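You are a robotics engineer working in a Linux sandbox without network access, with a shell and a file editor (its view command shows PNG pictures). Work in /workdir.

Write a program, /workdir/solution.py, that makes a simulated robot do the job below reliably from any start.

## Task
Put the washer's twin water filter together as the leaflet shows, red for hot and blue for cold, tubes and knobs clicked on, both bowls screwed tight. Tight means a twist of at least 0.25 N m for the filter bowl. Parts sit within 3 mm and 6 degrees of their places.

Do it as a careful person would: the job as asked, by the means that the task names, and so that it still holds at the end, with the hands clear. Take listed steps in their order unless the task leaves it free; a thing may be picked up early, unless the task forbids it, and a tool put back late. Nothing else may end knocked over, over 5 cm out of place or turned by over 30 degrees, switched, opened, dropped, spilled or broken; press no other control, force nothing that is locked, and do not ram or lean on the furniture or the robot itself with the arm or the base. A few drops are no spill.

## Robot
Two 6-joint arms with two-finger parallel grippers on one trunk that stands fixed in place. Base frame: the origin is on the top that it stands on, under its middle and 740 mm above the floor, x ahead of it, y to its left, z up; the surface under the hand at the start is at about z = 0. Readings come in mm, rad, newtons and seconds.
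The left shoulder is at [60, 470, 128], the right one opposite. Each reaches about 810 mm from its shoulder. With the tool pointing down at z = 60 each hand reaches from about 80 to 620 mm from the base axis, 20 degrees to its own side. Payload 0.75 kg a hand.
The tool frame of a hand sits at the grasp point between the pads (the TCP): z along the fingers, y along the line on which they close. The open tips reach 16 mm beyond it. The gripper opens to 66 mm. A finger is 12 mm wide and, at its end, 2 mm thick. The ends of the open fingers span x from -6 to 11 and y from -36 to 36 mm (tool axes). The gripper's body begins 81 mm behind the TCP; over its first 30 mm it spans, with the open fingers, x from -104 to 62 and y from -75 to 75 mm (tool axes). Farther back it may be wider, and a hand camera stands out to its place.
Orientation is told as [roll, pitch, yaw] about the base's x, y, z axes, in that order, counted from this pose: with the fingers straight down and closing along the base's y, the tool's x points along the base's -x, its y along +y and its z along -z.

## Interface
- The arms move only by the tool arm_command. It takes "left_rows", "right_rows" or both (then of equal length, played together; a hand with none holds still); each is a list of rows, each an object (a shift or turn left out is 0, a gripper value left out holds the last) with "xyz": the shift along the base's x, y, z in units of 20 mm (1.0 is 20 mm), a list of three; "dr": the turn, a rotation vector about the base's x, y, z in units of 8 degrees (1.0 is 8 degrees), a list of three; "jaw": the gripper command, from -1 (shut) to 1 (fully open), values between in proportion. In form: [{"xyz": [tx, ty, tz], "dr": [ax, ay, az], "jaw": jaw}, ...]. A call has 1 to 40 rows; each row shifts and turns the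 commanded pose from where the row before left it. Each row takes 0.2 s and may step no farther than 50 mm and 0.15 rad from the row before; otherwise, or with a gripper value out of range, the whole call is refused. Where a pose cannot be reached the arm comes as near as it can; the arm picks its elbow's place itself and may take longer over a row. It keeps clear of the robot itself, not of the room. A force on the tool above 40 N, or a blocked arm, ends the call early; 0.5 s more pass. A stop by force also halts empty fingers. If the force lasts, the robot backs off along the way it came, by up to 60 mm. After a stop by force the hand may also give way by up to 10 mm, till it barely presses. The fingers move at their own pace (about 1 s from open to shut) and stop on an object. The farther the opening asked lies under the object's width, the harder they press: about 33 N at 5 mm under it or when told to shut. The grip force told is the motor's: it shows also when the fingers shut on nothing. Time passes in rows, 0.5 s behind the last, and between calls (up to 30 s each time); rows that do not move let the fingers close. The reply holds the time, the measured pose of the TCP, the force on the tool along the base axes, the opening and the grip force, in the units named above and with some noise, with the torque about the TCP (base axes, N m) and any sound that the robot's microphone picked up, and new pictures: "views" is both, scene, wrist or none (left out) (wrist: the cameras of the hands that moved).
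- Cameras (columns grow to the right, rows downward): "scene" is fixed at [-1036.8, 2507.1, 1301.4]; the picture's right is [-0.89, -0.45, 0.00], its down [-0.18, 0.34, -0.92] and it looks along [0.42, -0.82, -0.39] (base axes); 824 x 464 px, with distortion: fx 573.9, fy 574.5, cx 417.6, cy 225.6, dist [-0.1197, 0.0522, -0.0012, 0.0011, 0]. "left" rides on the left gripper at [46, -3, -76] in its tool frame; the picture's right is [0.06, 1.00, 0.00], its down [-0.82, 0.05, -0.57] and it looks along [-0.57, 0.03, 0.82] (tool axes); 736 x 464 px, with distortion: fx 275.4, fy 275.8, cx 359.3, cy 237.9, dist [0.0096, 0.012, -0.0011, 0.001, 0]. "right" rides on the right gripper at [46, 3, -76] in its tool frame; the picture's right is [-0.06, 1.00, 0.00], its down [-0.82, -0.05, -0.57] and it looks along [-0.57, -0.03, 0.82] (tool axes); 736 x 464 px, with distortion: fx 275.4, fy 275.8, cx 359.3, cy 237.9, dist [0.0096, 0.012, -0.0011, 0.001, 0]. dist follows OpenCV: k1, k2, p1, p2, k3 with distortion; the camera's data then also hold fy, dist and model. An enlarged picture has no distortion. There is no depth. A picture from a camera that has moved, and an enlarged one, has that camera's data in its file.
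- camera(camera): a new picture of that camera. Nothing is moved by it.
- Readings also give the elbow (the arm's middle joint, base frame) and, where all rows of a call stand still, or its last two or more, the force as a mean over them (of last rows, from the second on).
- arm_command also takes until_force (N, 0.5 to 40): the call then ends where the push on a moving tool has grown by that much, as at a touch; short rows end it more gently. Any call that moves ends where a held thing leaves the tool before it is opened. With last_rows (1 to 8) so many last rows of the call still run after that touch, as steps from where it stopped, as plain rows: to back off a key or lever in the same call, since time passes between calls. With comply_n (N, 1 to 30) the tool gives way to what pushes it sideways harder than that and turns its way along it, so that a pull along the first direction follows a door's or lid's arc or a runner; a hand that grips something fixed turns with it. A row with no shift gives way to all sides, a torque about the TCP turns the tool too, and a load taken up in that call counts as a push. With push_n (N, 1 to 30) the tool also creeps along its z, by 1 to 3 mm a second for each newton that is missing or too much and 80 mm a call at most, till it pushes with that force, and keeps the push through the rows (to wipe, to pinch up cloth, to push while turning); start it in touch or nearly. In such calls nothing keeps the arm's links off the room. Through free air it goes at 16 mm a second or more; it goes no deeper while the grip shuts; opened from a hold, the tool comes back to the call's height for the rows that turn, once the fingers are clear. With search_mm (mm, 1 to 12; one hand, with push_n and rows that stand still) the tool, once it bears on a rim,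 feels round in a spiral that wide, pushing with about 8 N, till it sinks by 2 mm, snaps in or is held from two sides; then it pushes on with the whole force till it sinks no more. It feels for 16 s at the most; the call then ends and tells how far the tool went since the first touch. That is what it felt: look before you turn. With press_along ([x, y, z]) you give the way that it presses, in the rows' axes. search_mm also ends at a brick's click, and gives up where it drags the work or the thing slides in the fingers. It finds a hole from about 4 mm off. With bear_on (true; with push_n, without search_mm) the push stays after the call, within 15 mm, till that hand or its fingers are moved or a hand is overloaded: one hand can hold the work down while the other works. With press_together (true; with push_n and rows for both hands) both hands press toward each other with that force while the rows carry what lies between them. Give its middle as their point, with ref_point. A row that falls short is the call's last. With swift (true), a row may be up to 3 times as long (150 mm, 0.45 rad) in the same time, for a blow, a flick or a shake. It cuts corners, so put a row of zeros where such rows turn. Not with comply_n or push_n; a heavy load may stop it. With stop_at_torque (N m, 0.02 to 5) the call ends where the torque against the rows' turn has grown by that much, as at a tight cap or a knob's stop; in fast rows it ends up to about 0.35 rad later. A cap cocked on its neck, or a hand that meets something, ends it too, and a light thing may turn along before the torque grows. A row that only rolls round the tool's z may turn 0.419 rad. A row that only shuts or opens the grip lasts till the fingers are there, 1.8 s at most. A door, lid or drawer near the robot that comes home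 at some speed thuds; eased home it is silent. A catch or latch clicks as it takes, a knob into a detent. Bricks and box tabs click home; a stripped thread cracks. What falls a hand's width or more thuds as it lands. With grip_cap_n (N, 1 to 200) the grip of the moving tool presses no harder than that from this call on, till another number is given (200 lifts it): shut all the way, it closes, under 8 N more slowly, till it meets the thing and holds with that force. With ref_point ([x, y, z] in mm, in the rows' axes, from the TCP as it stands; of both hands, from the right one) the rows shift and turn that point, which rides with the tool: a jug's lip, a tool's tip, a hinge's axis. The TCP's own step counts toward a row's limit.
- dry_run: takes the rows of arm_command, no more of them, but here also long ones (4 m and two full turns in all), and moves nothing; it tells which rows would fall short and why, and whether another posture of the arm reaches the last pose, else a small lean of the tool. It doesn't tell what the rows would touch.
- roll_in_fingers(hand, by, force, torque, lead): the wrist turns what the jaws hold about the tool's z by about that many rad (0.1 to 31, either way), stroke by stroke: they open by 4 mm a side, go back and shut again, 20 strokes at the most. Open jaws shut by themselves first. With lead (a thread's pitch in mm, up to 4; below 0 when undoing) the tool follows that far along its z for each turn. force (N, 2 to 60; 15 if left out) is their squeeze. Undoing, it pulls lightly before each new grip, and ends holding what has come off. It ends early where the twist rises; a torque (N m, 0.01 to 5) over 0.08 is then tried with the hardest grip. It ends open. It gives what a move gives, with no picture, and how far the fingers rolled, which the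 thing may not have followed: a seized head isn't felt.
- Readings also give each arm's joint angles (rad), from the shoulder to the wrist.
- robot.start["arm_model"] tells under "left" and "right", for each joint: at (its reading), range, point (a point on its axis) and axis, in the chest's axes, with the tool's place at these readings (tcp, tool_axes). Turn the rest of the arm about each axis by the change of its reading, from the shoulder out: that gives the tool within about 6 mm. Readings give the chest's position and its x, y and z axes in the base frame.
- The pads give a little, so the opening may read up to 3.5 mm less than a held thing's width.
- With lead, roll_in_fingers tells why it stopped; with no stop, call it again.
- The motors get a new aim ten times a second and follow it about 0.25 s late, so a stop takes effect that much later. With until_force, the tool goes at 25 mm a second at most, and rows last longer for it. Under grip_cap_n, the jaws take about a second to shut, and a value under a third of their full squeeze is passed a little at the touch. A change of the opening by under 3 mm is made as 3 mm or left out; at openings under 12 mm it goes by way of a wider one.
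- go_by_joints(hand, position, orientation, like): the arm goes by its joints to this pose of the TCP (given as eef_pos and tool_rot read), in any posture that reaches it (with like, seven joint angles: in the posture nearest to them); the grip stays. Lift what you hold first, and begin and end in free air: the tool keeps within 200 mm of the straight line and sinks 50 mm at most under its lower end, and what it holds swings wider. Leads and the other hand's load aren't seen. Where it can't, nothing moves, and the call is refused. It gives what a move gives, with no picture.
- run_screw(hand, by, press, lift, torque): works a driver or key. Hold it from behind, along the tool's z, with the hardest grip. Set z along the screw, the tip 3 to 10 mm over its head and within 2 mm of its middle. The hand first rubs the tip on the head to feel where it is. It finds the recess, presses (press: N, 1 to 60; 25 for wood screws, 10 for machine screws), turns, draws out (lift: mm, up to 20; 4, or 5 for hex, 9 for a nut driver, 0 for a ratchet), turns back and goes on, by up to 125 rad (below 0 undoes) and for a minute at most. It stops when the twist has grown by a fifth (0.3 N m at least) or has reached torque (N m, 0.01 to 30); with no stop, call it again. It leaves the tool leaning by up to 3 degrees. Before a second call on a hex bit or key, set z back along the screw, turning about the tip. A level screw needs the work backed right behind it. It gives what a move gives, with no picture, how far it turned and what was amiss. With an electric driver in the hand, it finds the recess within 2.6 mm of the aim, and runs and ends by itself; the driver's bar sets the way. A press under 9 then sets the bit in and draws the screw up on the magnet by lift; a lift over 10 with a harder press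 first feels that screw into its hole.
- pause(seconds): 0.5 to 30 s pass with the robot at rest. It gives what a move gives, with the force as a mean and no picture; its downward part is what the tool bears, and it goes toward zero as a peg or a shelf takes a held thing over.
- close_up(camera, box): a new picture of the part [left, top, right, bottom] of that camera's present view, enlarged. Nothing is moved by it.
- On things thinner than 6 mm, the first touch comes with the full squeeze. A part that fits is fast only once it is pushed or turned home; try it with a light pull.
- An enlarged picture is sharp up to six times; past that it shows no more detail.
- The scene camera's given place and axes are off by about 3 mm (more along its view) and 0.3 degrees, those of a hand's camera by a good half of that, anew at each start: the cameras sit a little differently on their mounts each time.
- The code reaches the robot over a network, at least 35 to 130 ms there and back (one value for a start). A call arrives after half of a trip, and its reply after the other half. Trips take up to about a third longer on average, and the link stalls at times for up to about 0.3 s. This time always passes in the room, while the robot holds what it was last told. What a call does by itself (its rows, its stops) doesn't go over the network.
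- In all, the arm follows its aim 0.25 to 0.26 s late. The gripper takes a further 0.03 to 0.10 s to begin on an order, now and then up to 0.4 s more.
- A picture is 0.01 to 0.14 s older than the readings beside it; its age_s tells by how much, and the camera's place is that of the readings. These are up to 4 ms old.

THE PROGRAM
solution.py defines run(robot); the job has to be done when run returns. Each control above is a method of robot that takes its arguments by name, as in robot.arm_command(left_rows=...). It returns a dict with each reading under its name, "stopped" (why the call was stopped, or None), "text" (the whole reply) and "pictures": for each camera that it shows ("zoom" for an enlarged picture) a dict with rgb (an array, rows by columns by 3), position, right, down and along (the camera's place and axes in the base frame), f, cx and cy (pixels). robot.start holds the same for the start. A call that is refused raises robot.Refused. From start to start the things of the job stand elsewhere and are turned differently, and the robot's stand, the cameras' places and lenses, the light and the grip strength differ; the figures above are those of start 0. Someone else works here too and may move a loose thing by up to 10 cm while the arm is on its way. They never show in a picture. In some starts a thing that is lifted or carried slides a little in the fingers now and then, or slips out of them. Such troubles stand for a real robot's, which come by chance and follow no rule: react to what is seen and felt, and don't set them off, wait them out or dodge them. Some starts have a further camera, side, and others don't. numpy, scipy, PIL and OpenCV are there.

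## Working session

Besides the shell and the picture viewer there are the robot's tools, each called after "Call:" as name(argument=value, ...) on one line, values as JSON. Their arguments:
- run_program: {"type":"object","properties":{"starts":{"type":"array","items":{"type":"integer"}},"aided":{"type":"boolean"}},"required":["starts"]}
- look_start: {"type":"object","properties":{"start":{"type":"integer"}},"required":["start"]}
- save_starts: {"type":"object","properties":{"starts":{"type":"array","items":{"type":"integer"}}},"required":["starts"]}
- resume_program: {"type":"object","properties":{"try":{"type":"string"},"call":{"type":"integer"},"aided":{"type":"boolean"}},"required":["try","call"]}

Start 0 reads:
clock: 0.0
left_eef_pos: [323.7, 139.9, 220.3]
left_tool_rot: [0.012, 0.009, -0.003]
left_force: [0.2, -0.1, -0.5]
left_wrist_torque: [0.01, 0.01, -0.01]
left_grip_width: 66.0
left_grasp_force: 0.0
left_joint angles: [0.897, 0.229, 0.0, 1.297, 0.0, 1.632, 0.892]
left_elbow: [139.1, 370.9, 407.0]
right_eef_pos: [320.1, -147.0, 220.4]
right_tool_rot: [-0.012, 0.011, 0.005]
right_force: [-0.7, -0.1, 0.7]
right_wrist_torque: [0.01, -0.02, -0.01]
right_grip_width: 66.0
right_grasp_force: 0.0
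right_joint angles: [0.892, 0.201, 0.0, 1.335, 0.0, 1.621, 0.887]
right_elbow: [134.1, -378.0, 409.9]
chest position: [0.0, 0.1, 127.8]
chest axes: [[1.0, 0.0004, 0.0], [-0.0004, 1.0, 0.0], [0.0, 0.0, 1.0]]
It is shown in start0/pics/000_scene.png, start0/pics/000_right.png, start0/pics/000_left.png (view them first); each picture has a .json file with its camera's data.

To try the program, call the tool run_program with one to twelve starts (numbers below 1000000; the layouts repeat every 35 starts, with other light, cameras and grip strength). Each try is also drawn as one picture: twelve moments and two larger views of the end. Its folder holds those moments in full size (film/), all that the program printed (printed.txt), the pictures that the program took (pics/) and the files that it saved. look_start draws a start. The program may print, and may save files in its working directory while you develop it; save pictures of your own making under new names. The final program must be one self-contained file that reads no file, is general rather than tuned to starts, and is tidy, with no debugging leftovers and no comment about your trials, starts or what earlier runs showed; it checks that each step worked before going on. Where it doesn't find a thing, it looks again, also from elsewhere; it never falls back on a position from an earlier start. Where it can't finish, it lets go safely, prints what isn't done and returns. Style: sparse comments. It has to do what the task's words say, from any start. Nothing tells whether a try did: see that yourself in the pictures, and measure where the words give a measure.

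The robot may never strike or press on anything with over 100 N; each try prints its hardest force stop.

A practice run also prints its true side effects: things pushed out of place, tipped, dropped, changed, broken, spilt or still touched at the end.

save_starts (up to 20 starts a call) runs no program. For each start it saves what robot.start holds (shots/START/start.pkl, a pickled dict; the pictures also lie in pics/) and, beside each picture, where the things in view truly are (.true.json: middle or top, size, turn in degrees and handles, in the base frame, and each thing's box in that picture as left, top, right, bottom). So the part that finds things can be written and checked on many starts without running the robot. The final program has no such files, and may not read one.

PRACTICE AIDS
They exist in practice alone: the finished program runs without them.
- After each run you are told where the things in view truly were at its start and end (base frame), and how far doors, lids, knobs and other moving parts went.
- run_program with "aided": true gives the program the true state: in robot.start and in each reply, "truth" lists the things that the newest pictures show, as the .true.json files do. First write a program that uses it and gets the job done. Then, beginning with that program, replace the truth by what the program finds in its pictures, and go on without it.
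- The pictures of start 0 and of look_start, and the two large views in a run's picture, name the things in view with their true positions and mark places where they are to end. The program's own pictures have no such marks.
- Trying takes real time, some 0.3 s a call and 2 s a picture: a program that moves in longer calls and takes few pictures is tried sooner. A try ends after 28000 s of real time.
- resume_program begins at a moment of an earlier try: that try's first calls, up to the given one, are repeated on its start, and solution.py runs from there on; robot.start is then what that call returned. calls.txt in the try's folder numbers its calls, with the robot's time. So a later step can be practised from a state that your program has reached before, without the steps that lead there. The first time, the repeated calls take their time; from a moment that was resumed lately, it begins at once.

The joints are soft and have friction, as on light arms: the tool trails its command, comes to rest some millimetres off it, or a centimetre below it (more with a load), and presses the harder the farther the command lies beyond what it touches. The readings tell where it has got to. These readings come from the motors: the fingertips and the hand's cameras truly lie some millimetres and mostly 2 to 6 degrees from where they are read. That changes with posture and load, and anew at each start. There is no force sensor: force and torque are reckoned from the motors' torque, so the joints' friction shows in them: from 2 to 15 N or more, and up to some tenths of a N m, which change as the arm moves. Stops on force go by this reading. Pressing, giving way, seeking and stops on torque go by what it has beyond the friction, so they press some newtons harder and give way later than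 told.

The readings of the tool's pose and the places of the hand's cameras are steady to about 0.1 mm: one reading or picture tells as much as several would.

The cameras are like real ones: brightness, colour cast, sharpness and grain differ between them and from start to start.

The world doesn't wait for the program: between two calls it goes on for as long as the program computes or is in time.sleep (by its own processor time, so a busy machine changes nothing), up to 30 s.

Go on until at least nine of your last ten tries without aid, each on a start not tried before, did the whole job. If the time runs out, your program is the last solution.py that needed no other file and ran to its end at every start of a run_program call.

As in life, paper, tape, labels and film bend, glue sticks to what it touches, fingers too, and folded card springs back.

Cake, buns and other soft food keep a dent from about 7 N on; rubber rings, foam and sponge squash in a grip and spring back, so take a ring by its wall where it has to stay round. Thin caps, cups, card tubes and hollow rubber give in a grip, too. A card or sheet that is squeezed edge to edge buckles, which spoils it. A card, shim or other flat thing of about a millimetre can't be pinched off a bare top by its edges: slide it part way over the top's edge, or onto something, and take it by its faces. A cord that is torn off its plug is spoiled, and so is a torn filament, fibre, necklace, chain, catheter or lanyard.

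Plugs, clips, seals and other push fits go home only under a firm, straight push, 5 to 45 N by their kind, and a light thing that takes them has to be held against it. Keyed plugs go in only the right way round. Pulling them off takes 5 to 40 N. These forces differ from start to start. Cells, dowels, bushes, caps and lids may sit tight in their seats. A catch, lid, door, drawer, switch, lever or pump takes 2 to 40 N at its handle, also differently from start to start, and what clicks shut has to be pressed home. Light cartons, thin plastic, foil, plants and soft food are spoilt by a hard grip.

```bash
cd /workdir; ls -laR . | head -60; nproc; free -g; python3 -c "import cv2, scipy, numpy; print(cv2.__version__, scipy.__version__, numpy.__version__)"
```

```text
.:
total 16
drwxr-xr-x  4 agent agent 4096 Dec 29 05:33 .
drwxr-xr-x 22 root  root  4096 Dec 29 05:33 ..
drwxr-xr-x  2 agent agent 4096 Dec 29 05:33 pics
drwxr-xr-x  3 agent agent 4096 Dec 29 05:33 start0

./pics:
total 8
drwxr-xr-x 2 agent agent 4096 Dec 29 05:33 .
drwxr-xr-x 4 agent agent 4096 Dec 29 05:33 ..

./start0:
total 12
drwxr-xr-x 3 agent agent 4096 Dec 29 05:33 .
drwxr-xr-x 4 agent agent 4096 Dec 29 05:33 ..
drwxr-xr-x 2 agent agent 4096 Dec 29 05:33 pics

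./start0/pics:
total 1360
drwxr-xr-x 2 agent agent   4096 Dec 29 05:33 .
drwxr-xr-x 3 agent agent   4096 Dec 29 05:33 ..
-rw-r--r-- 1 agent agent    269 Jan  1  1970 000_left.json
-rw-r--r-- 1 agent agent 434070 Jan  1  1970 000_left.png
-rw-r--r-- 1 agent agent    273 Jan  1  1970 000_right.json
-rw-r--r-- 1 agent agent 393162 Jan  1  1970 000_right.png
-rw-r--r-- 1 agent agent    278 Jan  1  1970 000_scene.json
-rw-r--r-- 1 agent agent 541059 Jan  1  1970 000_scene.png
2
               total        used        free      shared  buff/cache   available
Mem:               3           0           3           0           0           3
Swap:              0           0           0
4.12.0 1.16.1 2.3.5
```

View /workdir/start0/pics/000_scene.png

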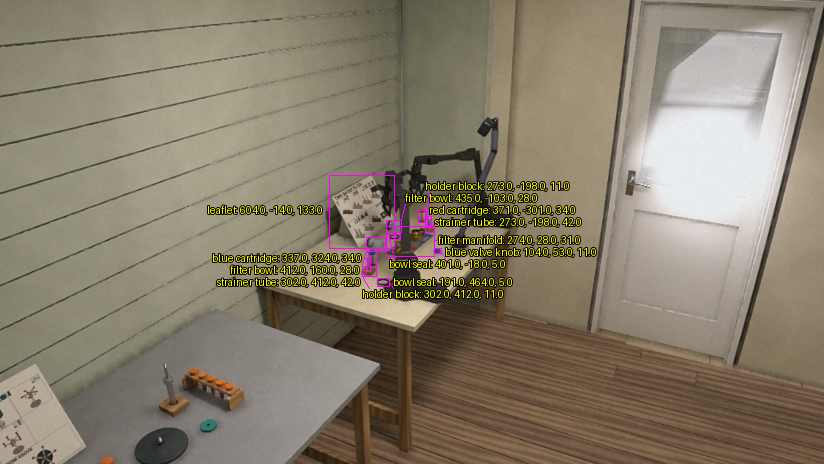

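View /workdir/start0/pics/000_right.png

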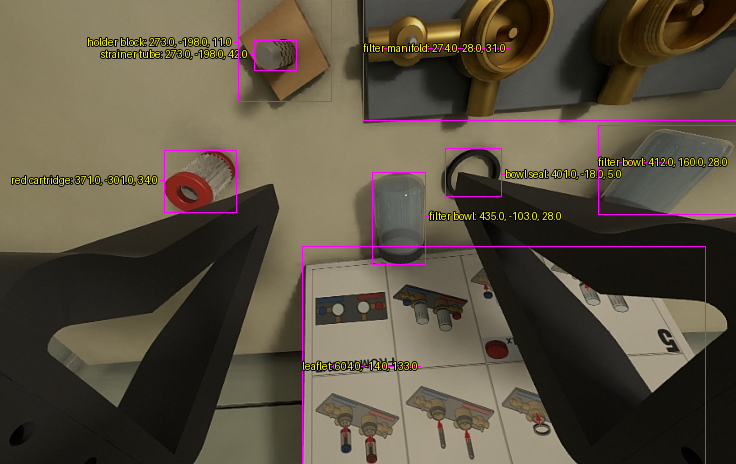

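View /workdir/start0/pics/000_left.png

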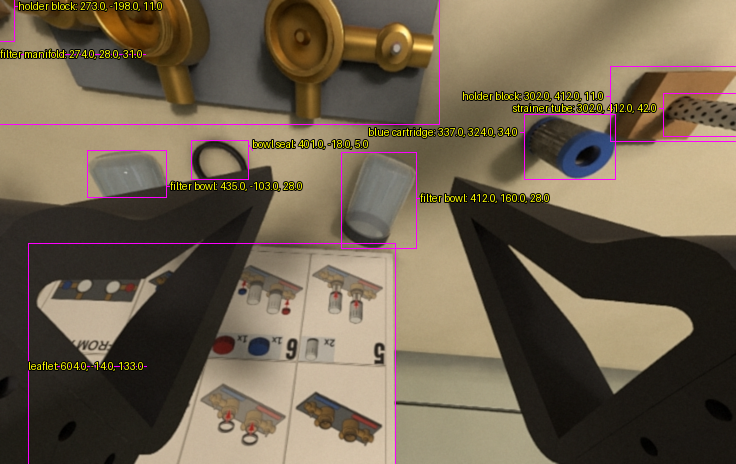

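Call:
save_starts(starts=[0,1,2,3,4,5,6,7,8,9,10,11,12,13,14,15,16,17,18,19])

```text
shots/0: start.pkl, pics/000_scene.true.json, pics/000_right.true.json, pics/000_left.true.json
shots/1: start.pkl, pics/000_scene.true.json, pics/000_right.true.json, pics/000_left.true.json, pics/000_side.true.json
shots/2: start.pkl, pics/000_scene.true.json, pics/000_right.true.json, pics/000_left.true.json
shots/3: start.pkl, pics/000_scene.true.json, pics/000_right.true.json, pics/000_left.true.json, pics/000_side.true.json
shots/4: start.pkl, pics/000_scene.true.json, pics/000_right.true.json, pics/000_left.true.json, pics/000_side.true.json
shots/5: start.pkl, pics/000_scene.true.json, pics/000_right.true.json, pics/000_left.true.json, pics/000_side.true.json
shots/6: start.pkl, pics/000_scene.true.json, pics/000_right.true.json, pics/000_left.true.json
shots/7: start.pkl, pics/000_scene.true.json, pics/000_right.true.json, pics/000_left.true.json, pics/000_side.true.json
shots/8: start.pkl, pics/000_scene.true.json, pics/000_right.true.json, pics/000_left.true.json, pics/000_side.true.json
shots/9: start.pkl, pics/000_scene.true.json, pics/000_right.true.json, pics/000_left.true.json, pics/000_side.true.json
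shots/10: start.pkl, pics/000_scene.true.json, pics/000_right.true.json, pics/000_left.true.json
shots/11: start.pkl, pics/000_scene.true.json, pics/000_right.true.json, pics/000_left.true.json, pics/000_side.true.json
shots/12: start.pkl, pics/000_scene.true.json, pics/000_right.true.json, pics/000_left.true.json, pics/000_side.true.json
shots/13: start.pkl, pics/000_scene.true.json, pics/000_right.true.json, pics/000_left.true.json, pics/000_side.true.json
shots/14: start.pkl, pics/000_scene.true.json, pics/000_right.true.json, pics/000_left.true.json, pics/000_side.true.json
shots/15: start.pkl, pics/000_scene.true.json, pics/000_right.true.json, pics/000_left.true.json, pics/000_side.true.json
shots/16: start.pkl, pics/000_scene.true.json, pics/000_right.true.json, pics/000_left.true.json, pics/000_side.true.json
shots/17: start.pkl, pics/000_scene.true.json, pics/000_right.true.json, pics/000_left.true.json, pics/000_side.true.json
shots/18: start.pkl, pics/000_scene.true.json, pics/000_right.true.json, pics/000_left.true.json, pics/000_side.true.json
shots/19: start.pkl, pics/000_scene.true.json, pics/000_right.true.json, pics/000_left.true.json, pics/000_side.true.json
```

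```bash
cd /workdir; cat start0/pics/*.json; ls -R shots | head -40
```

```text
{"position": [278.7, 136.0, 297.1], "right": [-0.056, 0.9984, 0.0141], "down": [0.8222, 0.0381, 0.5679], "along": [0.5664, 0.0434, -0.823], "f": 275.4, "cx": 359.3, "cy": 237.9, "fy": 275.8, "dist": [0.0096, 0.012, -0.0011, 0.001, 0], "model": "radial", "age_s": 0.094}{"position": [275.6, -143.4, 297.0], "right": [0.0544, 0.9984, -0.0128], "down": [0.8232, -0.0376, 0.5665], "along": [0.5652, -0.0413, -0.824], "f": 275.4, "cx": 359.3, "cy": 237.9, "fy": 275.8, "dist": [0.0096, 0.012, -0.0011, 0.001, 0], "model": "radial", "age_s": 0.105}{"position": [-1036.8, 2507.1, 1301.4], "right": [-0.8905, -0.4549, 0.0], "down": [-0.1761, 0.3447, -0.922], "along": [0.4194, -0.8211, -0.3871], "f": 573.9, "cx": 417.6, "cy": 225.6, "fy": 574.5, "dist": [-0.1197, 0.0522, -0.0012, 0.0011, 0], "model": "radial", "age_s": 0.079}shots:
0
1
10
11
12
13
14
15
16
17
18
19
2
3
4
5
6
7
8
9

shots/0:
pics
start.pkl

shots/0/pics:
000_left.json
000_left.png
000_left.true.json
000_right.json
000_right.png
000_right.true.json
000_scene.json
000_scene.png
000_scene.true.json

shots/1:
pics
start.pkl
```

Call:
save_starts(starts=[20,21,22,23,24,25,26,27,28,29,30,31,32,33,34])

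```text
shots/20: start.pkl, pics/000_scene.true.json, pics/000_right.true.json, pics/000_left.true.json, pics/000_side.true.json
shots/21: start.pkl, pics/000_scene.true.json, pics/000_right.true.json, pics/000_left.true.json, pics/000_side.true.json
shots/22: start.pkl, pics/000_scene.true.json, pics/000_right.true.json, pics/000_left.true.json, pics/000_side.true.json
shots/23: start.pkl, pics/000_scene.true.json, pics/000_right.true.json, pics/000_left.true.json, pics/000_side.true.json
shots/24: start.pkl, pics/000_scene.true.json, pics/000_right.true.json, pics/000_left.true.json, pics/000_side.true.json
shots/25: start.pkl, pics/000_scene.true.json, pics/000_right.true.json, pics/000_left.true.json, pics/000_side.true.json
shots/26: start.pkl, pics/000_scene.true.json, pics/000_right.true.json, pics/000_left.true.json
shots/27: start.pkl, pics/000_scene.true.json, pics/000_right.true.json, pics/000_left.true.json, pics/000_side.true.json
shots/28: start.pkl, pics/000_scene.true.json, pics/000_right.true.json, pics/000_left.true.json, pics/000_side.true.json
shots/29: start.pkl, pics/000_scene.true.json, pics/000_right.true.json, pics/000_left.true.json, pics/000_side.true.json
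shots/30: start.pkl, pics/000_scene.true.json, pics/000_right.true.json, pics/000_left.true.json, pics/000_side.true.json
shots/31: start.pkl, pics/000_scene.true.json, pics/000_right.true.json, pics/000_left.true.json, pics/000_side.true.json
shots/32: start.pkl, pics/000_scene.true.json, pics/000_right.true.json, pics/000_left.true.json, pics/000_side.true.json
shots/33: start.pkl, pics/000_scene.true.json, pics/000_right.true.json, pics/000_left.true.json, pics/000_side.true.json
shots/34: start.pkl, pics/000_scene.true.json, pics/000_right.true.json, pics/000_left.true.json
```

```bash
cd /workdir; cat shots/0/pics/000_scene.true.json; echo; cat shots/0/pics/000_left.true.json; echo; python3 -c "
import pickle
d=pickle.load(open('shots/1/start.pkl','rb'))
for k,v in d.items():
    if k=='pictures':
        for c,p in v.items():
            print(c,{a:(b if a!='rgb' else b.shape) for a,b in p.items()})
    else: print(k,v)
"
```

```text
{"time_s": 0.0, "things": [{"name": "filter manifold", "centre": [274.0, 28.0, 31.0], "size": [320.0, 120.0, 61.0], "yaw": -91.0, "tilt": 0, "foot_top_z": [0.0, 61.0], "box": [386, 226, 434, 256]}, {"name": "bowl seal", "centre": [191.0, 464.0, 5.0], "size": [58.0, 57.0, 9.0], "yaw": 85.0, "tilt": 0, "foot_top_z": [0.0, 9.0], "box": [377, 278, 389, 286]}, {"name": "red cartridge", "centre": [371.0, -301.0, 34.0], "size": [38.0, 38.0, 68.0], "yaw": -92.0, "tilt": 0, "foot_top_z": [0.0, 68.0], "box": [418, 210, 425, 222]}, {"name": "bowl seal", "centre": [401.0, -18.0, 5.0], "size": [58.0, 57.0, 9.0], "yaw": 168.0, "tilt": 0, "foot_top_z": [0.0, 9.0], "box": [389, 234, 400, 239]}, {"name": "blue cartridge", "centre": [337.0, 324.0, 34.0], "size": [38.0, 38.0, 68.0], "yaw": -54.0, "tilt": 0, "foot_top_z": [0.0, 68.0], "box": [368, 251,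 376, 266]}, {"name": "strainer tube", "centre": [302.0, 412.0, 42.0], "size": [16.0, 16.0, 84.0], "yaw": -87.0, "tilt": 0, "foot_top_z": [0.0, 84.0], "box": [367, 258, 370, 270]}, {"name": "filter bowl", "centre": [412.0, 160.0, 28.0], "size": [57.0, 55.0, 91.0], "yaw": -103.0, "tilt": 90, "foot_top_z": [0.0, 55.0], "box": [366, 237, 385, 251]}, {"name": "strainer tube", "centre": [273.0, -198.0, 42.0], "size": [16.0, 16.0, 84.0], "yaw": -65.0, "tilt": 0, "foot_top_z": [0.0, 84.0], "box": [427, 216, 431, 227]}, {"name": "filter bowl", "centre": [435.0, -103.0, 28.0], "size": [57.0, 55.0, 91.0], "yaw": -87.0, "tilt": 90, "foot_top_z": [0.0, 55.0], "box": [386, 220, 401, 232]}, {"name": "blue valve knob", "centre": [104.0, 53.0, 11.0], "size": [36.0, 36.0, 21.0], "yaw": 6.0, "tilt": 0, "foot_top_z": [0.0, 21.0], "box": [434, 248, 441, 253]}, {"name": "holder block", "centre": [273.0, -198.0, 11.0], "size": [52.0, 52.0, 22.0], "yaw": -65.0, "tilt": 0, "foot_top_z": [0.0, 22.0], "box": [425, 225, 434, 232]}, {"name": "leaflet", "centre": [604.0, -14.0, 133.0], "size": [420.0, 193.0, 265.0], "yaw": -88.0, "tilt": 0, "foot_top_z": [0.0, 265.0], "box": [329, 175, 394, 248]}, {"name": "holder block", "centre": [302.0, 412.0, 11.0], "size": [52.0, 52.0, 22.0], "yaw": -87.0, "tilt": 0, "foot_top_z": [0.0, 22.0], "box": [362, 266, 376, 276]}]}
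{"time_s": 0.0, "things": [{"name": "filter manifold", "centre": [274.0, 28.0, 31.0], "size": [320.0, 120.0, 61.0], "yaw": -91.0, "tilt": 0, "foot_top_z": [0.0, 61.0], "box": [-8, -18, 439, 124]}, {"name": "bowl seal", "centre": [191.0, 464.0, 5.0], "size": [58.0, 57.0, 9.0], "yaw": 85.0, "tilt": 0, "foot_top_z": [0.0, 9.0]}, {"name": "red cartridge", "centre": [371.0, -301.0, 34.0], "size": [38.0, 38.0, 68.0], "yaw": -92.0, "tilt": 0, "foot_top_z": [0.0, 68.0]}, {"name": "bowl seal", "centre": [401.0, -18.0, 5.0], "size": [58.0, 57.0, 9.0], "yaw": 168.0, "tilt": 0, "foot_top_z": [0.0, 9.0], "box": [191, 140, 248, 179]}, {"name": "blue cartridge", "centre": [337.0, 324.0, 34.0], "size": [38.0, 38.0, 68.0], "yaw": -54.0, "tilt": 0, "foot_top_z": [0.0, 68.0], "box": [524, 114, 615, 179]}, {"name": "strainer tube", "centre": [302.0, 412.0, 42.0], "size": [16.0, 16.0, 84.0], "yaw": -87.0, "tilt": 0, "foot_top_z": [0.0, 84.0], "box": [663, 93, 765, 136]}, {"name": "filter bowl", "centre": [412.0, 160.0, 28.0], "size": [57.0, 55.0, 91.0], "yaw": -103.0, "tilt": 90, "foot_top_z": [0.0, 55.0], "box": [341, 152, 416, 248]}, {"name": "strainer tube", "centre": [273.0, -198.0, 42.0], "size": [16.0, 16.0, 84.0], "yaw": -65.0, "tilt": 0, "foot_top_z": [0.0, 84.0]}, {"name": "filter bowl", "centre": [435.0, -103.0, 28.0], "size": [57.0, 55.0, 91.0], "yaw": -87.0, "tilt": 90, "foot_top_z": [0.0, 55.0], "box": [87, 150, 166, 197]}, {"name": "blue valve knob", "centre": [104.0, 53.0, 11.0], "size": [36.0, 36.0, 21.0], "yaw": 6.0, "tilt": 0, "foot_top_z": [0.0, 21.0]}, {"name": "holder block", "centre": [273.0, -198.0, 11.0], "size": [52.0, 52.0, 22.0], "yaw": -65.0, "tilt": 0, "foot_top_z": [0.0, 22.0], "box": [-55, -23, 14, 41]}, {"name": "leaflet", "centre": [604.0, -14.0, 133.0], "size":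 [420.0, 193.0, 265.0], "yaw": -88.0, "tilt": 0, "foot_top_z": [0.0, 265.0], "box": [28, 243, 395, 488]}, {"name": "holder block", "centre": [302.0, 412.0, 11.0], "size": [52.0, 52.0, 22.0], "yaw": -87.0, "tilt": 0, "foot_top_z": [0.0, 22.0], "box": [610, 66, 740, 141]}]}
stopped None
text clock: 0.0
left_eef_pos: [324.5, 137.7, 220.9]
left_tool_rot: [0.014, 0.009, -0.003]
left_force: [0.9, 0.0, -0.1]
left_wrist_torque: [0.0, 0.03, -0.03]
left_grip_width: 65.9
left_grasp_force: 0.0
left_joint angles: [0.899, 0.237, 0.0, 1.283, 0.0, 1.639, 0.894]
left_elbow: [139.9, 369.9, 406.1]
right_eef_pos: [316.4, -156.1, 241.8]
right_tool_rot: [-0.011, 0.011, 0.005]
right_force: [0.0, 0.2, 0.3]
right_wrist_torque: [0.02, 0.01, 0.02]
right_grip_width: 65.9
right_grasp_force: 0.0
right_joint angles: [0.885, 0.169, 0.0, 1.309, 0.002, 1.679, 0.88]
right_elbow: [128.7, -385.1, 414.1]
chest position: [0.1, -0.0, 128.0]
chest axes: [[1.0, 0.0004, 0.0], [-0.0004, 1.0, 0.0], [0.0, 0.0, 1.0]]
clock 0.0
left_eef_pos [324.5, 137.7, 220.9]
left_tool_rot [0.014, 0.009, -0.003]
left_force [0.9, 0.0, -0.1]
left_wrist_torque [0.0, 0.03, -0.03]
left_grip_width 65.9
left_grasp_force 0.0
left_joint angles [0.899, 0.237, 0.0, 1.283, 0.0, 1.639, 0.894]
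left_elbow [139.9, 369.9, 406.1]
right_eef_pos [316.4, -156.1, 241.8]
right_tool_rot [-0.011, 0.011, 0.005]
right_force [0.0, 0.2, 0.3]
right_wrist_torque [0.02, 0.01, 0.02]
right_grip_width 65.9
right_grasp_force 0.0
right_joint angles [0.885, 0.169, 0.0, 1.309, 0.002, 1.679, 0.88]
right_elbow [128.7, -385.1, 414.1]
chest position [0.1, -0.0, 128.0]
chest axes [[1.0, 0.0004, 0.0], [-0.0004, 1.0, 0.0], [0.0, 0.0, 1.0]]
scene {'position': array([661.6, 686.3, 816.9]), 'right': array([-0.8598,  0.5107,  0.    ]), 'down': array([ 0.3596,  0.6054, -0.7101]), 'along': array([-0.3626, -0.6105, -0.7041]), 'f': 502.6, 'cx': 417.6, 'cy': 225.6, 'fy': 503.1, 'dist': array([-0.1197,  0.0522, -0.0012,  0.0011,  0.    ]), 'model': 'radial', 'age_s': 0.027, 'rgb': (464, 824, 3)}
right {'position': array([ 270.9, -153.6,  318.3]), 'right': array([ 0.0537,  0.9985, -0.0115]), 'down': array([ 0.8228, -0.0378,  0.5671]), 'along': array([ 0.5658, -0.04  , -0.8236]), 'f': 275.4, 'cx': 359.3, 'cy': 237.9, 'fy': 275.8, 'dist': array([ 0.0096,  0.012 , -0.0011,  0.001 ,  0.    ]), 'model': 'radial', 'age_s': 0.045, 'rgb': (464, 736, 3)}
left {'position': array([278.9, 133.7, 297.7]), 'right': array([-0.0565,  0.9983,  0.0137]), 'down': array([0.8226, 0.0388, 0.5673]), 'along': array([ 0.5658,  0.0433, -0.8234]), 'f': 275.4, 'cx': 359.3, 'cy': 237.9, 'fy': 275.8, 'dist': array([ 0.0096,  0.012 , -0.0011,  0.001 ,  0.    ]), 'model': 'radial', 'age_s': 0.026, 'rgb': (464, 736, 3)}
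side {'position': array([-802.4, 2093.9,  867.9]), 'right': array([-0.882 , -0.4712,  0.    ]), 'down': array([-0.1387,  0.2596, -0.9557]), 'along': array([ 0.4504, -0.8429, -0.2943]), 'f': 428.6, 'cx': 280.0, 'cy': 156.0, 'age_s': 0.023, 'rgb': (312, 560, 3)}
arm_model {'left': {'at': [0.89832, 0.23754, 0.0, 1.28264, -0.00017, 1.63799, 0.89361], 'range': [[-3.05433, 3.05433], [-1.81514, 1.22173], [0.0, 0.0], [0.03491, 3.10669], [-3.05433, 3.05433], [-1.8326, 2.19911], [-3.05433, 3.05433]], 'point': [[60.0, 470.0, -48.0], [60.0, 470.0, 0.0], [60.0, 470.0, 0.0], [140.0, 369.5, 277.6], [264.5, 213.2, 287.7], [326.7, 135.1, 292.7], [325.6, 136.5, 188.0]], 'axis': [[0.0, 0.0, -1.0], [0.7823, 0.6229, 0.0], [0.0, 0.0, 0.0], [0.7823, 0.6229, 0.0], [-0.6221, 0.7813, -0.0505], [0.7823, 0.6229, 0.0002], [0.0103, -0.0132, 0.9999]], 'slides': [False, False, False, False, False, False, False], 'tcp': [324.7, 137.7, 93.0], 'tool_axes': [[-0.9999, 0.004, 0.0095], [0.0041, 0.9999, 0.0131], [-0.0095, 0.0132, -0.9999]]}, 'right': {'at': [0.88558, 0.16965, 0.0, 1.3083, 0.00122, 1.67866, 0.87965], 'range': [[-3.05433, 3.05433], [-1.81514, 1.22173], [0.0, 0.0], [0.03491, 3.10669], [-3.05433, 3.05433], [-1.8326, 2.19911], [-3.05433, 3.05433]], 'point': [[60.0, -470.0, -48.0], [60.0, -470.0, 0.0], [60.0, -470.0, 0.0], [129.2, -385.3, 285.7], [255.2, -231.1, 304.2], [318.2, -154.0, 313.5], [317.1, -155.2, 208.8]], 'axis': [[0.0, 0.0, 1.0], [-0.7743, 0.6328, 0.0], [0.0, 0.0, 0.0], [-0.7743, 0.6328, 0.0], [0.6301, 0.771, 0.0927], [-0.7744, 0.6327, 0.0012], [-0.0105, -0.0108, -0.9999]], 'slides': [False, False, False, False, False, False, False], 'tcp': [316.2, -156.2, 113.8], 'tool_axes': [[-0.9999, -0.0053, 0.0097], [-0.0054, 0.9999, -0.0108], [-0.0097, -0.0108, -0.9999]]}}
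```

```bash
cd /workdir; cat > truth_tab.py <<'E'
import json,glob,sys
for s in range(35):
    seen={}
    for f in glob.glob(f'shots/{s}/pics/*.true.json'):
        for t in json.load(open(f))['things']:
            seen[(t['name'],tuple(t['centre']))]=t
    print('start',s)
    for k in sorted(seen):
        t=seen[k]
        extra={a:b for a,b in t.items() if a not in('name','centre','size','yaw','tilt','foot_top_z','box')}
        print('   ',t['name'],[int(v) for v in t['centre']],[int(v) for v in t['size']],t['yaw'],t['tilt'],extra or '')
E
python3 truth_tab.py | head -200
```

```text
start 0
    blue cartridge [337, 324, 34] [38, 38, 68] -54.0 0 
    blue valve knob [104, 53, 11] [36, 36, 21] 6.0 0 
    bowl seal [191, 464, 5] [58, 57, 9] 85.0 0 
    bowl seal [401, -18, 5] [58, 57, 9] 168.0 0 
    filter bowl [412, 160, 28] [57, 55, 91] -103.0 90 
    filter bowl [435, -103, 28] [57, 55, 91] -87.0 90 
    filter manifold [274, 28, 31] [320, 120, 61] -91.0 0 
    holder block [273, -198, 11] [52, 52, 22] -65.0 0 
    holder block [302, 412, 11] [52, 52, 22] -87.0 0 
    leaflet [604, -14, 133] [420, 193, 265] -88.0 0 
    red cartridge [371, -301, 34] [38, 38, 68] -92.0 0 
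    strainer tube [273, -198, 42] [16, 16, 84] -65.0 0 
    strainer tube [302, 412, 42] [16, 16, 84] -87.0 0 
start 1
    blue cartridge [384, 197, 34] [38, 38, 68] -4.0 0 
    blue valve knob [390, -294, 11] [36, 36, 21] 115.0 0 
    bowl seal [205, 392, 5] [58, 57, 9] -7.0 0 
    bowl seal [517, -305, 5] [58, 57, 9] 154.0 0 
    filter bowl [416, 361, 28] [57, 55, 91] -149.0 90 
    filter bowl [454, -47, 28] [57, 55, 91] -120.0 90 
    filter manifold [239, 25, 31] [320, 120, 61] -88.0 0 
    holder block [261, 280, 11] [52, 52, 22] -57.0 0 
    holder block [426, -184, 11] [52, 52, 22] -122.0 0 
    leaflet [640, 34, 133] [420, 193, 265] -92.0 0 
    red cartridge [254, -238, 34] [38, 38, 68] -44.0 0 
    red valve knob [407, 254, 11] [36, 36, 21] 82.0 0 
    strainer tube [261, 280, 42] [16, 16, 84] -57.0 0 
    strainer tube [426, -184, 42] [16, 16, 84] -122.0 0 
start 2
    blue cartridge [216, 399, 34] [38, 38, 68] 131.0 0 
    blue valve knob [252, -195, 11] [36, 36, 21] -104.0 0 
    bowl seal [112, -207, 5] [58, 57, 9] -96.0 0 
    bowl seal [202, 300, 5] [58, 57, 9] -136.0 0 
    filter bowl [391, 61, 28] [57, 55, 91] -174.0 90 
    filter bowl [445, -353, 28] [57, 55, 91] 57.0 90 
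    filter manifold [262, 24, 31] [320, 120, 61] -89.0 0 
    holder block [255, -405, 11] [52, 52, 22] -99.0 0 
    holder block [353, 314, 11] [52, 52, 22] -83.0 0 
    leaflet [588, 27, 133] [420, 193, 265] -96.0 0 
    red cartridge [420, -233, 34] [38, 38, 68] 26.0 0 
    red valve knob [98, -22, 11] [36, 36, 21] 146.0 0 
    strainer tube [255, -405, 42] [16, 16, 84] -99.0 0 
    strainer tube [353, 314, 42] [16, 16, 84] -83.0 0 
start 3
    blue cartridge [365, 398, 34] [38, 38, 68] 7.0 0 
    blue valve knob [577, -243, 11] [36, 36, 21] -82.0 0 
    bowl seal [334, -265, 5] [58, 57, 9] -13.0 0 
    filter bowl [394, 141, 28] [57, 55, 91] -165.0 90 
    filter bowl [410, 13, 28] [57, 55, 91] -127.0 90 
    filter manifold [266, -40, 31] [320, 120, 61] 91.0 0 
    holder block [248, -265, 11] [52, 52, 22] -111.0 0 
    holder block [445, 405, 11] [52, 52, 22] -83.0 0 
    leaflet [615, 112, 133] [420, 193, 265] -85.0 0 
    red cartridge [249, -407, 34] [38, 38, 68] 164.0 0 
    red valve knob [194, 359, 11] [36, 36, 21] -113.0 0 
    strainer tube [248, -265, 42] [16, 16, 84] -111.0 0 
    strainer tube [445, 405, 42] [16, 16, 84] -83.0 0 
start 4
    blue cartridge [281, 387, 34] [38, 38, 68] 42.0 0 
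    blue valve knob [400, -218, 11] [36, 36, 21] -88.0 0 
    bowl seal [193, -219, 5] [58, 57, 9] 91.0 0 
    bowl seal [439, 166, 5] [58, 57, 9] 120.0 0 
    filter bowl [440, 37, 28] [57, 55, 91] -64.0 90 
    filter bowl [444, -134, 28] [57, 55, 91] -111.0 90 
    filter manifold [305, 30, 31] [320, 120, 61] -90.0 0 
    holder block [322, -241, 11] [52, 52, 22] -104.0 0 
    holder block [404, 403, 11] [52, 52, 22] -116.0 0 
    leaflet [618, 94, 133] [420, 193, 265] -93.0 0 
    red cartridge [95, -229, 34] [38, 38, 68] -111.0 0 
    red valve knob [161, 4, 11] [36, 36, 21] 175.0 0 
    strainer tube [322, -241, 42] [16, 16, 84] -104.0 0 
    strainer tube [404, 403, 42] [16, 16, 84] -116.0 0 
start 5
    blue cartridge [148, 257, 34] [38, 38, 68] 116.0 0 
    blue valve knob [333, -373, 11] [36, 36, 21] 109.0 0 
    bowl seal [323, 448, 5] [58, 57, 9] 36.0 0 
    bowl seal [467, -91, 5] [58, 57, 9] -74.0 0 
    filter bowl [245, -277, 28] [57, 55, 91] 92.0 90 
    filter bowl [443, 110, 28] [57, 55, 91] -17.0 90 
    filter manifold [221, 11, 31] [320, 120, 61] -127.0 0 
    holder block [384, 302, 11] [52, 52, 22] -61.0 0 
    holder block [424, -307, 11] [52, 52, 22] -101.0 0 
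    leaflet [625, 25, 133] [420, 193, 265] -91.0 0 
    red cartridge [413, -180, 34] [38, 38, 68] 24.0 0 
    red valve knob [301, 321, 11] [36, 36, 21] -95.0 0 
    strainer tube [384, 302, 42] [16, 16, 84] -61.0 0 
    strainer tube [424, -307, 42] [16, 16, 84] -101.0 0 
start 6
    blue cartridge [180, 344, 34] [38, 38, 68] -144.0 0 
    blue valve knob [305, -534, 11] [36, 36, 21] 89.0 0 
    bowl seal [287, 189, 5] [58, 57, 9] -132.0 0 
    bowl seal [388, -283, 5] [58, 57, 9] -31.0 0 
    filter bowl [278, -300, 28] [57, 55, 91] 82.0 90 
    filter bowl [439, -92, 28] [57, 55, 91] -165.0 90 
    filter manifold [283, -42, 31] [320, 120, 61] 75.0 0 
    holder block [345, -403, 11] [52, 52, 22] -60.0 0 
    holder block [405, 190, 11] [52, 52, 22] -112.0 0 
    red cartridge [431, -400, 34] [38, 38, 68] 107.0 0 
    red valve knob [478, 243, 11] [36, 36, 21] -80.0 0 
    strainer tube [345, -403, 42] [16, 16, 84] -60.0 0 
    strainer tube [405, 190, 42] [16, 16, 84] -112.0 0 
start 7
    blue cartridge [249, 335, 34] [38, 38, 68] 71.0 0 
    blue valve knob [155, -218, 11] [36, 36, 21] 120.0 0 
    bowl seal [306, 485, 5] [58, 57, 9] -98.0 0 
    bowl seal [456, 6, 5] [58, 57, 9] 36.0 0 
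    filter bowl [143, 85, 28] [57, 55, 91] -151.0 90 
    filter bowl [401, -102, 28] [57, 55, 91] 174.0 90 
    filter manifold [286, 38, 31] [320, 120, 61] -92.0 0 
    holder block [399, 403, 11] [52, 52, 22] -83.0 0 
    holder block [500, -199, 11] [52, 52, 22] -96.0 0 
    leaflet [635, 69, 133] [420, 193, 265] -87.0 0 
    red cartridge [233, -362, 34] [38, 38, 68] 146.0 0 
    red valve knob [408, 134, 11] [36, 36, 21] -96.0 0 
    strainer tube [399, 403, 42] [16, 16, 84] -83.0 0 
    strainer tube [500, -199, 42] [16, 16, 84] -96.0 0 
start 8
    blue cartridge [182, 84, 34] [38, 38, 68] 151.0 0 
    blue valve knob [421, -297, 11] [36, 36, 21] 164.0 0 
    bowl seal [166, -107, 5] [58, 57, 9] -96.0 0 
    bowl seal [439, 35, 5] [58, 57, 9] -172.0 0 
    filter bowl [307, -413, 28] [57, 55, 91] -30.0 90 
    filter bowl [443, -132, 28] [57, 55, 91] 24.0 90 
    filter manifold [305, -20, 31] [320, 120, 61] -90.0 0 
    holder block [260, -308, 11] [52, 52, 22] -87.0 0 
    holder block [314, 346, 11] [52, 52, 22] -121.0 0 
    red cartridge [343, -292, 34] [38, 38, 68] 13.0 0 
    red valve knob [387, 241, 11] [36, 36, 21] 24.0 0 
    strainer tube [260, -308, 42] [16, 16, 84] -87.0 0 
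    strainer tube [314, 346, 42] [16, 16, 84] -121.0 0 
start 9
    blue cartridge [366, 344, 34] [38, 38, 68] -128.0 0 
    blue valve knob [173, -284, 11] [36, 36, 21] 47.0 0 
    bowl seal [137, 38, 5] [58, 57, 9] -116.0 0 
    bowl seal [500, -277, 5] [58, 57, 9] 35.0 0 
    filter bowl [286, 509, 28] [57, 55, 91] -11.0 90 
    filter bowl [356, -203, 28] [57, 55, 91] -69.0 90 
    filter manifold [324, 87, 31] [320, 120, 61] -90.0 0 
    holder block [314, -322, 11] [52, 52, 22] -71.0 0 
    holder block [490, 358, 11] [52, 52, 22] -81.0 0 
    leaflet [639, 113, 133] [420, 193, 265] -92.0 0 
    red cartridge [103, -81, 34] [38, 38, 68] -175.0 0 
    red valve knob [160, 367, 11] [36, 36, 21] 21.0 0 
    strainer tube [314, -322, 42] [16, 16, 84] -71.0 0 
    strainer tube [490, 358, 42] [16, 16, 84] -81.0 0 
start 10
    blue cartridge [312, 226, 34] [38, 38, 68] 179.0 0 
    blue valve knob [90, -261, 11] [36, 36, 21] 26.0 0 
    bowl seal [206, 280, 5] [58, 57, 9] -174.0 0 
    bowl seal [256, -410, 5] [58, 57, 9] 14.0 0 
    filter bowl [380, 180, 46] [57, 55, 91] -90.0 0 
    filter bowl [467, -316, 28] [57, 55, 91] 104.0 90 
    filter manifold [245, -29, 31] [320, 120, 61] -53.0 0 
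    holder block [293, -331, 11] [52, 52, 22] -82.0 0 
    holder block [382, 357, 11] [52, 52, 22] -70.0 0 
    leaflet [598, -2, 133] [420, 193, 265] -93.0 0 
    red cartridge [325, -247, 34] [38, 38, 68] 100.0 0 
    red valve knob [449, 244, 11] [36, 36, 21] 19.0 0 
    strainer tube [293, -331, 42] [16, 16, 84] -82.0 0 
    strainer tube [382, 357, 42] [16, 16, 84] -70.0 0 
start 11
    blue cartridge [353, 421, 34] [38, 38, 68] 2.0 0 
    blue valve knob [124, -304, 11] [36, 36, 21] 14.0 0 
    bowl seal [76, 270, 5] [58, 57, 9] 30.0 0 
    bowl seal [263, -447, 5] [58, 57, 9] 159.0 0 
    filter bowl [351, -111, 28] [57, 55, 91] 179.0 90 
    filter bowl [423, 18, 28] [57, 55, 91] 53.0 90 
    filter manifold [204, -26, 31] [320, 120, 61] -76.0 0 
    holder block [357, 345, 11] [52, 52, 22] -118.0 0 
    holder block [361, -319, 11] [52, 52, 22] -122.0 0 
    leaflet [625, 97, 133] [420, 193, 265] -95.0 0 
    red cartridge [538, -222, 34] [38, 38, 68] 172.0 0 
    red valve knob [415, 201, 11] [36, 36, 21] -117.0 0 
    strainer tube [357, 345, 42] [16, 16, 84] -118.0 0 
    strainer tube [361, -319, 42] [16, 16, 84] -122.0 0 
start 12
    blue cartridge [346, 289, 34] [38, 38, 68] -4.0 0 
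    blue valve knob [491, -222, 11] [36, 36, 21] -6.0 0 
    bowl seal [262, 331, 5] [58, 57, 9] -135.0 0 
    bowl seal [271, -212, 5] [58, 57, 9] 98.0 0 
    filter bowl [341, -421, 28] [57, 55, 91] -91.0 90 
    filter bowl [357, 183, 28] [57, 55, 91] -163.0 90 
    filter manifold [187, 14, 31] [320, 120, 61] -106.0 0 
    holder block [364, -296, 11] [52, 52, 22] -66.0 0 
    holder block [404, 417, 11] [52, 52, 22] -85.0 0 
    leaflet [603, 35, 133] [420, 193, 265] -90.0 0 
    red cartridge [206, -325, 34] [38, 38, 68] 11.0 0 
    red valve knob [459, 319, 11] [36, 36, 21] -93.0 0 
    strainer tube [364, -296, 42] [16, 16, 84] -66.0 0 
    strainer tube [404, 417, 42] [16, 16, 84] -85.0 0 
start 13
    blue cartridge [248, 267, 34] [38, 38, 68] -42.0 0 
    blue valve knob [439, -303, 11] [36, 36, 21] 149.0 0 
    bowl seal [290, -287, 5] [58, 57, 9] 7.0 0 
    filter bowl [23, 167, 28] [57, 55, 91] 32.0 90 
    filter bowl [376, 100, 28] [57, 55, 91] -156.0 90 
    filter manifold [255, -20, 31] [320, 120, 61] -90.0 0 
    holder block [215, -386, 11] [52, 52, 22] -108.0 0 
    holder block [364, 344, 11] [52, 52, 22] -98.0 0 Traceback (most recent call last):
  File "/workdir/truth_tab.py", line 7, in <module>
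    print('start',s)
    ~~~~~^^^^^^^^^^^
BrokenPipeError: [Errno 32] Broken pipe
```

Call:
look_start(start=1)

```text
clock: 0.0
left_eef_pos: [324.5, 137.7, 220.9]
left_tool_rot: [0.014, 0.009, -0.003]
left_force: [0.9, 0.0, -0.1]
left_wrist_torque: [0.0, 0.03, -0.03]
left_grip_width: 65.9
left_grasp_force: 0.0
left_joint angles: [0.899, 0.237, 0.0, 1.283, 0.0, 1.639, 0.894]
left_elbow: [139.9, 369.9, 406.1]
right_eef_pos: [316.4, -156.1, 241.8]
right_tool_rot: [-0.011, 0.011, 0.005]
right_force: [0.0, 0.2, 0.3]
right_wrist_torque: [0.02, 0.01, 0.02]
right_grip_width: 65.9
right_grasp_force: 0.0
right_joint angles: [0.885, 0.169, 0.0, 1.309, 0.002, 1.679, 0.88]
right_elbow: [128.7, -385.1, 414.1]
chest position: [0.1, -0.0, 128.0]
chest axes: [[1.0, 0.0004, 0.0], [-0.0004, 1.0, 0.0], [0.0, 0.0, 1.0]]
pictures: runs/003_start1/pics/000_scene.png, runs/003_start1/pics/000_right.png, runs/003_start1/pics/000_left.png, runs/003_start1/pics/000_side.png
```

View /workdir/runs/003_start1/pics/000_scene.png

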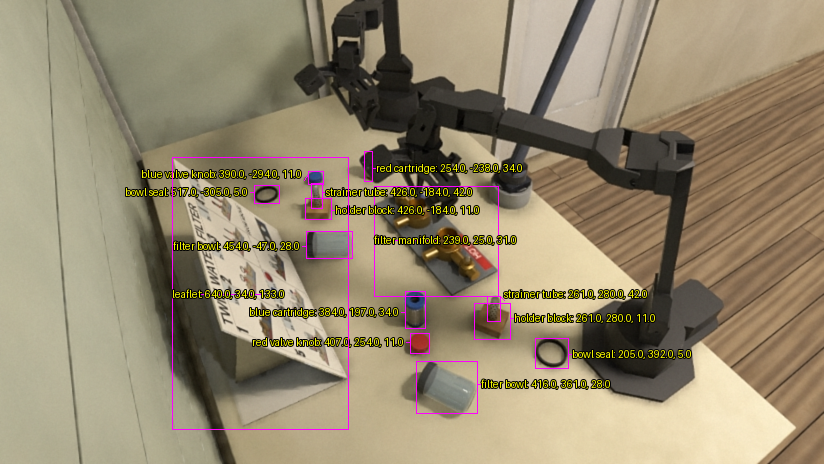

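```bash
cd /workdir; python3 truth_tab.py | tail -n +193 | grep -v holder | awk '{printf "%s", $0; if (NR%1==0) printf "\n"}' | sed -E 's/\[(58, 57, 9|38, 38, 68|36, 36, 21|57, 55, 91|320, 120, 61|16, 16, 84|420, 193, 265)\]//; s/filter //; s/valve //; s/strainer //; s/cartridge/cart/; s/bowl seal/seal/; s/\.0//g; s/^ +//; s/, /,/g; s/  / /g' | tr '\n' ';' | sed 's/start/\nstart/g'
```

```text
blue cart [248,267,34] -42 0 ;blue knob [439,-303,11] 149 0 ;seal [290,-287,5] 7 0 ;bowl [23,167,28] 32 90 ;bowl [376,100,28] -156 90 ;manifold [255,-20,31] -90 0 ;leaflet [545,86,133] -91 0 ;red cart [364,-59,34] 83 0 ;tube [215,-386,42] -108 0 ;tube [364,344,42] -98 0 ;
start 14;blue cart [154,351,34] 160 0 ;blue knob [110,-179,11] 87 0 ;seal [169,-354,5] 81 0 ;seal [539,319,5] -13 0 ;bowl [406,-102,28] -66 90 ;bowl [408,176,28] 129 90 ;manifold [194,41,31] -64 0 ;leaflet [640,-1,133] -86 0 ;red cart [325,-242,34] -95 0 ;red knob [447,415,11] 57 0 ;tube [289,279,42] -52 0 ;tube [340,-341,42] -129 0 ;
start 15;blue cart [442,309,34] 44 0 ;blue knob [356,-270,11] -114 0 ;seal [127,-332,5] -83 0 ;seal [399,88,5] -154 0 ;bowl [290,231,28] 64 90 ;bowl [407,-24,28] -7 90 ;manifold [246,-1,31] -84 0 ;leaflet [581,16,133] -86 0 ;red cart [39,-152,34] 148 0 ;red knob [0,152,11] -70 0 ;tube [209,-403,42] -92 0 ;tube [274,336,42] -111 0 ;
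start 16;blue cart [239,340,34] 103 0 ;blue knob [295,-350,11] -36 0 ;seal [188,-385,5] -136 0 ;seal [429,127,5] 71 0 ;bowl [417,-105,28] -128 90 ;bowl [537,-416,28] -75 90 ;manifold [293,-21,31] -88 0 ;leaflet [596,-108,133] -87 0 ;red cart [186,-212,34] -31 0 ;red knob [163,96,11] 114 0 ;tube [283,261,42] -97 0 ;tube [405,-312,42] -59 0 ;
start 17;blue cart [421,318,34] 108 0 ;blue knob [372,-166,11] -42 0 ;seal [126,197,5] -58 0 ;seal [473,-205,5] -77 0 ;bowl [432,11,28] -32 90 ;bowl [444,172,28] 20 90 ;manifold [255,53,31] -87 0 ;leaflet [635,82,133] -88 0 ;red cart [266,-357,34] 143 0 ;red knob [542,431,11] 28 0 ;tube [294,-244,42] -106 0 ;tube [329,381,42] -94 0 ;
start 18;blue cart [141,275,34] -111 0 ;seal [-69,-86,5] 77 0 ;seal [48,267,5] -75 0 ;bowl [251,178,28] 68 90 ;bowl [272,-102,28] 22 90 ;manifold [132,-62,31] -94 0 ;leaflet [478,-80,133] -97 0 ;red cart [246,18,34] -48 0 ;red knob [72,162,11] 73 0 ;tube [307,-257,42] -95 0 ;
start 19;blue cart [390,120,34] 145 0 ;blue knob [388,-148,11] -110 0 ;seal [206,-296,5] -63 0 ;seal [491,179,5] -40 0 ;bowl [187,349,28] 54 90 ;bowl [389,-270,28] 3 90 ;manifold [267,-60,31] -95 0 ;leaflet [634,-134,133] -87 0 ;red cart [417,-372,34] 91 0 ;red knob [389,356,11] 144 0 ;tube [285,179,42] -108 0 ;tube [345,-374,42] -57 0 ;
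start 20;blue cart [120,225,34] -114 0 ;blue knob [412,-354,11] 139 0 ;seal [229,215,5] -94 0 ;seal [409,63,5] 109 0 ;bowl [390,215,28] 77 90 ;bowl [534,269,28] -157 90 ;manifold [204,-10,31] 63 0 ;leaflet [630,-28,133] -95 0 ;red cart [286,-222,34] 4 0 ;red knob [271,362,11] -104 0 ;tube [376,413,42] -80 0 ;tube [397,-195,42] -121 0 ;
start 21;blue cart [209,173,34] 3 0 ;blue knob [397,-146,11] -164 0 ;seal [400,16,5] -60 0 ;bowl [295,-405,28] -148 90 ;bowl [449,156,28] -2 90 ;manifold [215,-35,31] 117 0 ;leaflet [632,-25,133] -84 0 ;red cart [199,-247,34] 109 0 ;red knob [378,445,11] -111 0 ;tube [293,384,42] -126 0 ;tube [423,-224,42] -123 0 ;
start 22;blue cart [515,149,34] 174 0 ;blue knob [239,-433,11] -53 0 ;seal [51,-299,5] 4 0 ;seal [161,351,5] -176 0 ;bowl [299,-330,28] 175 90 ;bowl [404,-113,28] -105 90 ;manifold [223,165,31] 3 0 ;leaflet [650,-109,133] -86 0 ;red cart [423,-441,34] -20 0 ;red knob [464,329,11] 146 0 ;tube [348,311,42] -64 0 ;tube [482,-328,42] -77 0 ;
start 23;blue cart [218,500,34] 14 0 ;blue knob [165,-248,11] 147 0 ;seal [234,-324,5] -175 0 ;bowl [336,-317,28] -79 90 ;bowl [500,434,28] -29 90 ;manifold [361,5,31] -84 0 ;leaflet [576,138,133] -86 0 ;red cart [134,27,34] 180 0 ;red knob [411,316,11] -138 0 ;tube [280,363,42] -80 0 ;tube [445,-226,42] -101 0 ;
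start 24;blue cart [323,48,34] -171 0 ;seal [-19,-219,5] -46 0 ;seal [136,299,5] -20 0 ;bowl [335,-241,28] -124 90 ;bowl [356,-58,28] 48 90 ;manifold [200,-90,31] -91 0 ;red cart [204,-340,34] 64 0 ;tube [349,293,42] -56 0 ;tube [377,-416,42] -58 0 ;
start 25;blue cart [37,189,34] -116 0 ;blue knob [223,-403,11] -77 0 ;seal [108,-96,5] -21 0 ;bowl [87,-309,28] 56 90 ;bowl [447,226,28] 64 90 ;manifold [293,74,31] -98 0 ;leaflet [641,-66,133] -85 0 ;red cart [214,-250,34] -19 0 ;red knob [358,494,11] 72 0 ;tube [416,-290,42] -103 0 ;tube [444,381,42] -114 0 ;
start 26;blue cart [314,288,34] 125 0 ;blue knob [205,-276,11] 141 0 ;seal [81,316,5] -127 0 ;seal [317,-433,5] -88 0 ;bowl [55,-190,28] 24 90 ;bowl [477,259,28] 152 90 ;manifold [265,2,31] -72 0 ;leaflet [504,-58,133] -87 0 ;red cart [410,-328,34] 137 0 ;red knob [18,130,11] -15 0 ;tube [238,237,42] -90 0 ;tube [291,-270,42] -108 0 ;
start 27;blue cart [460,-34,34] -30 0 ;blue knob [362,-482,11] -161 0 ;seal [234,-408,5] 62 0 ;seal [443,66,5] 35 0 ;bowl [200,85,28] -7 90 ;bowl [491,-353,28] -80 90 ;manifold [253,-157,31] 126 0 ;red cart [444,-241,34] -41 0 ;red knob [281,239,11] -137 0 ;tube [352,-384,42] -75 0 ;tube [383,318,42] -89 0 ;
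start 28;blue cart [311,7,34] -111 0 ;blue knob [384,-7,11] -108 0 ;seal [281,465,5] -167 0 ;seal [404,111,5] 91 0 ;bowl [152,298,28] 157 90 ;bowl [307,170,28] 160 90 ;manifold [175,50,31] 95 0 ;leaflet [576,27,133] -94 0 ;red cart [282,-205,34] -9 0 ;red knob [424,271,11] 60 0 ;tube [377,-181,42] -113 0 ;tube [439,349,42] -69 0 ;
start 29;blue cart [120,209,34] 56 0 ;blue knob [234,-198,11] -147 0 ;seal [276,-447,5] 164 0 ;bowl [53,-259,28] 178 90 ;bowl [478,345,28] -123 90 ;manifold [316,64,31] 72 0 ;leaflet [554,41,133] -85 0 ;red cart [343,-243,34] -92 0 ;tube [285,359,42] -70 0 ;tube [399,-387,42] -60 0 ;
start 30;blue cart [317,207,34] 84 0 ;blue knob [393,-254,11] 44 0 ;seal [231,-132,5] 118 0 ;seal [237,255,5] -169 0 ;bowl [302,-346,28] 116 90 ;bowl [405,175,28] 17 90 ;manifold [264,31,31] -176 0 ;leaflet [620,38,133] -96 0 ;red cart [368,-119,34] -127 0 ;red knob [435,296,11] 171 0 ;tube [301,-242,42] -86 0 ;tube [367,311,42] -80 0 ;
start 31;blue cart [83,326,34] 11 0 ;blue knob [348,-335,11] 172 0 ;seal [169,-116,5] 162 0 ;seal [331,158,5] -60 0 ;bowl [258,323,28] 31 90 ;bowl [313,5,28] -121 90 ;manifold [118,115,31] 90 0 ;leaflet [594,191,133] -91 0 ;red cart [305,-106,34] -1 0 ;red knob [356,312,11] 100 0 ;tube [304,442,42] -73 0 ;tube [361,-208,42] -57 0 ;
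start 32;blue cart [354,29,34] -49 0 ;blue knob [149,-215,11] 174 0 ;seal [163,232,5] 84 0 ;seal [228,-291,5] -14 0 ;bowl [376,-129,28] -152 90 ;bowl [389,313,28] 126 90 ;manifold [237,11,31] 85 0 ;leaflet [583,-22,133] -94 0 ;red cart [433,-254,34] -79 0 ;red knob [128,331,11] -1 0 ;tube [206,338,42] -87 0 ;tube [333,-271,42] -59 0 ;
start 33;blue cart [470,349,34] 142 0 ;blue knob [470,-375,11] 140 0 ;seal [95,278,5] -170 0 ;bowl [422,-65,28] -96 90 ;bowl [437,35,28] 87 90 ;manifold [252,65,31] 106 0 ;leaflet [631,12,133] -87 0 ;red cart [231,-177,34] 64 0 ;red knob [446,183,11] -138 0 ;tube [314,408,42] -75 0 ;tube [316,-231,42] -99 0 ;
start 34;blue cart [193,242,34] -141 0 ;blue knob [167,-46,11] -80 0 ;seal [445,-72,5] 52 0 ;seal [466,174,5] 36 0 ;bowl [447,-204,28] -38 90 ;bowl [453,67,28] 53 90 ;manifold [292,18,31] -94 0 ;leaflet [645,-30,133] -91 0 ;red cart [301,-197,34] -86 0 ;red knob [485,370,11] 84 0 ;tube [296,-273,42] -66 0 ;tube [326,376,42] -51 0 ;
```

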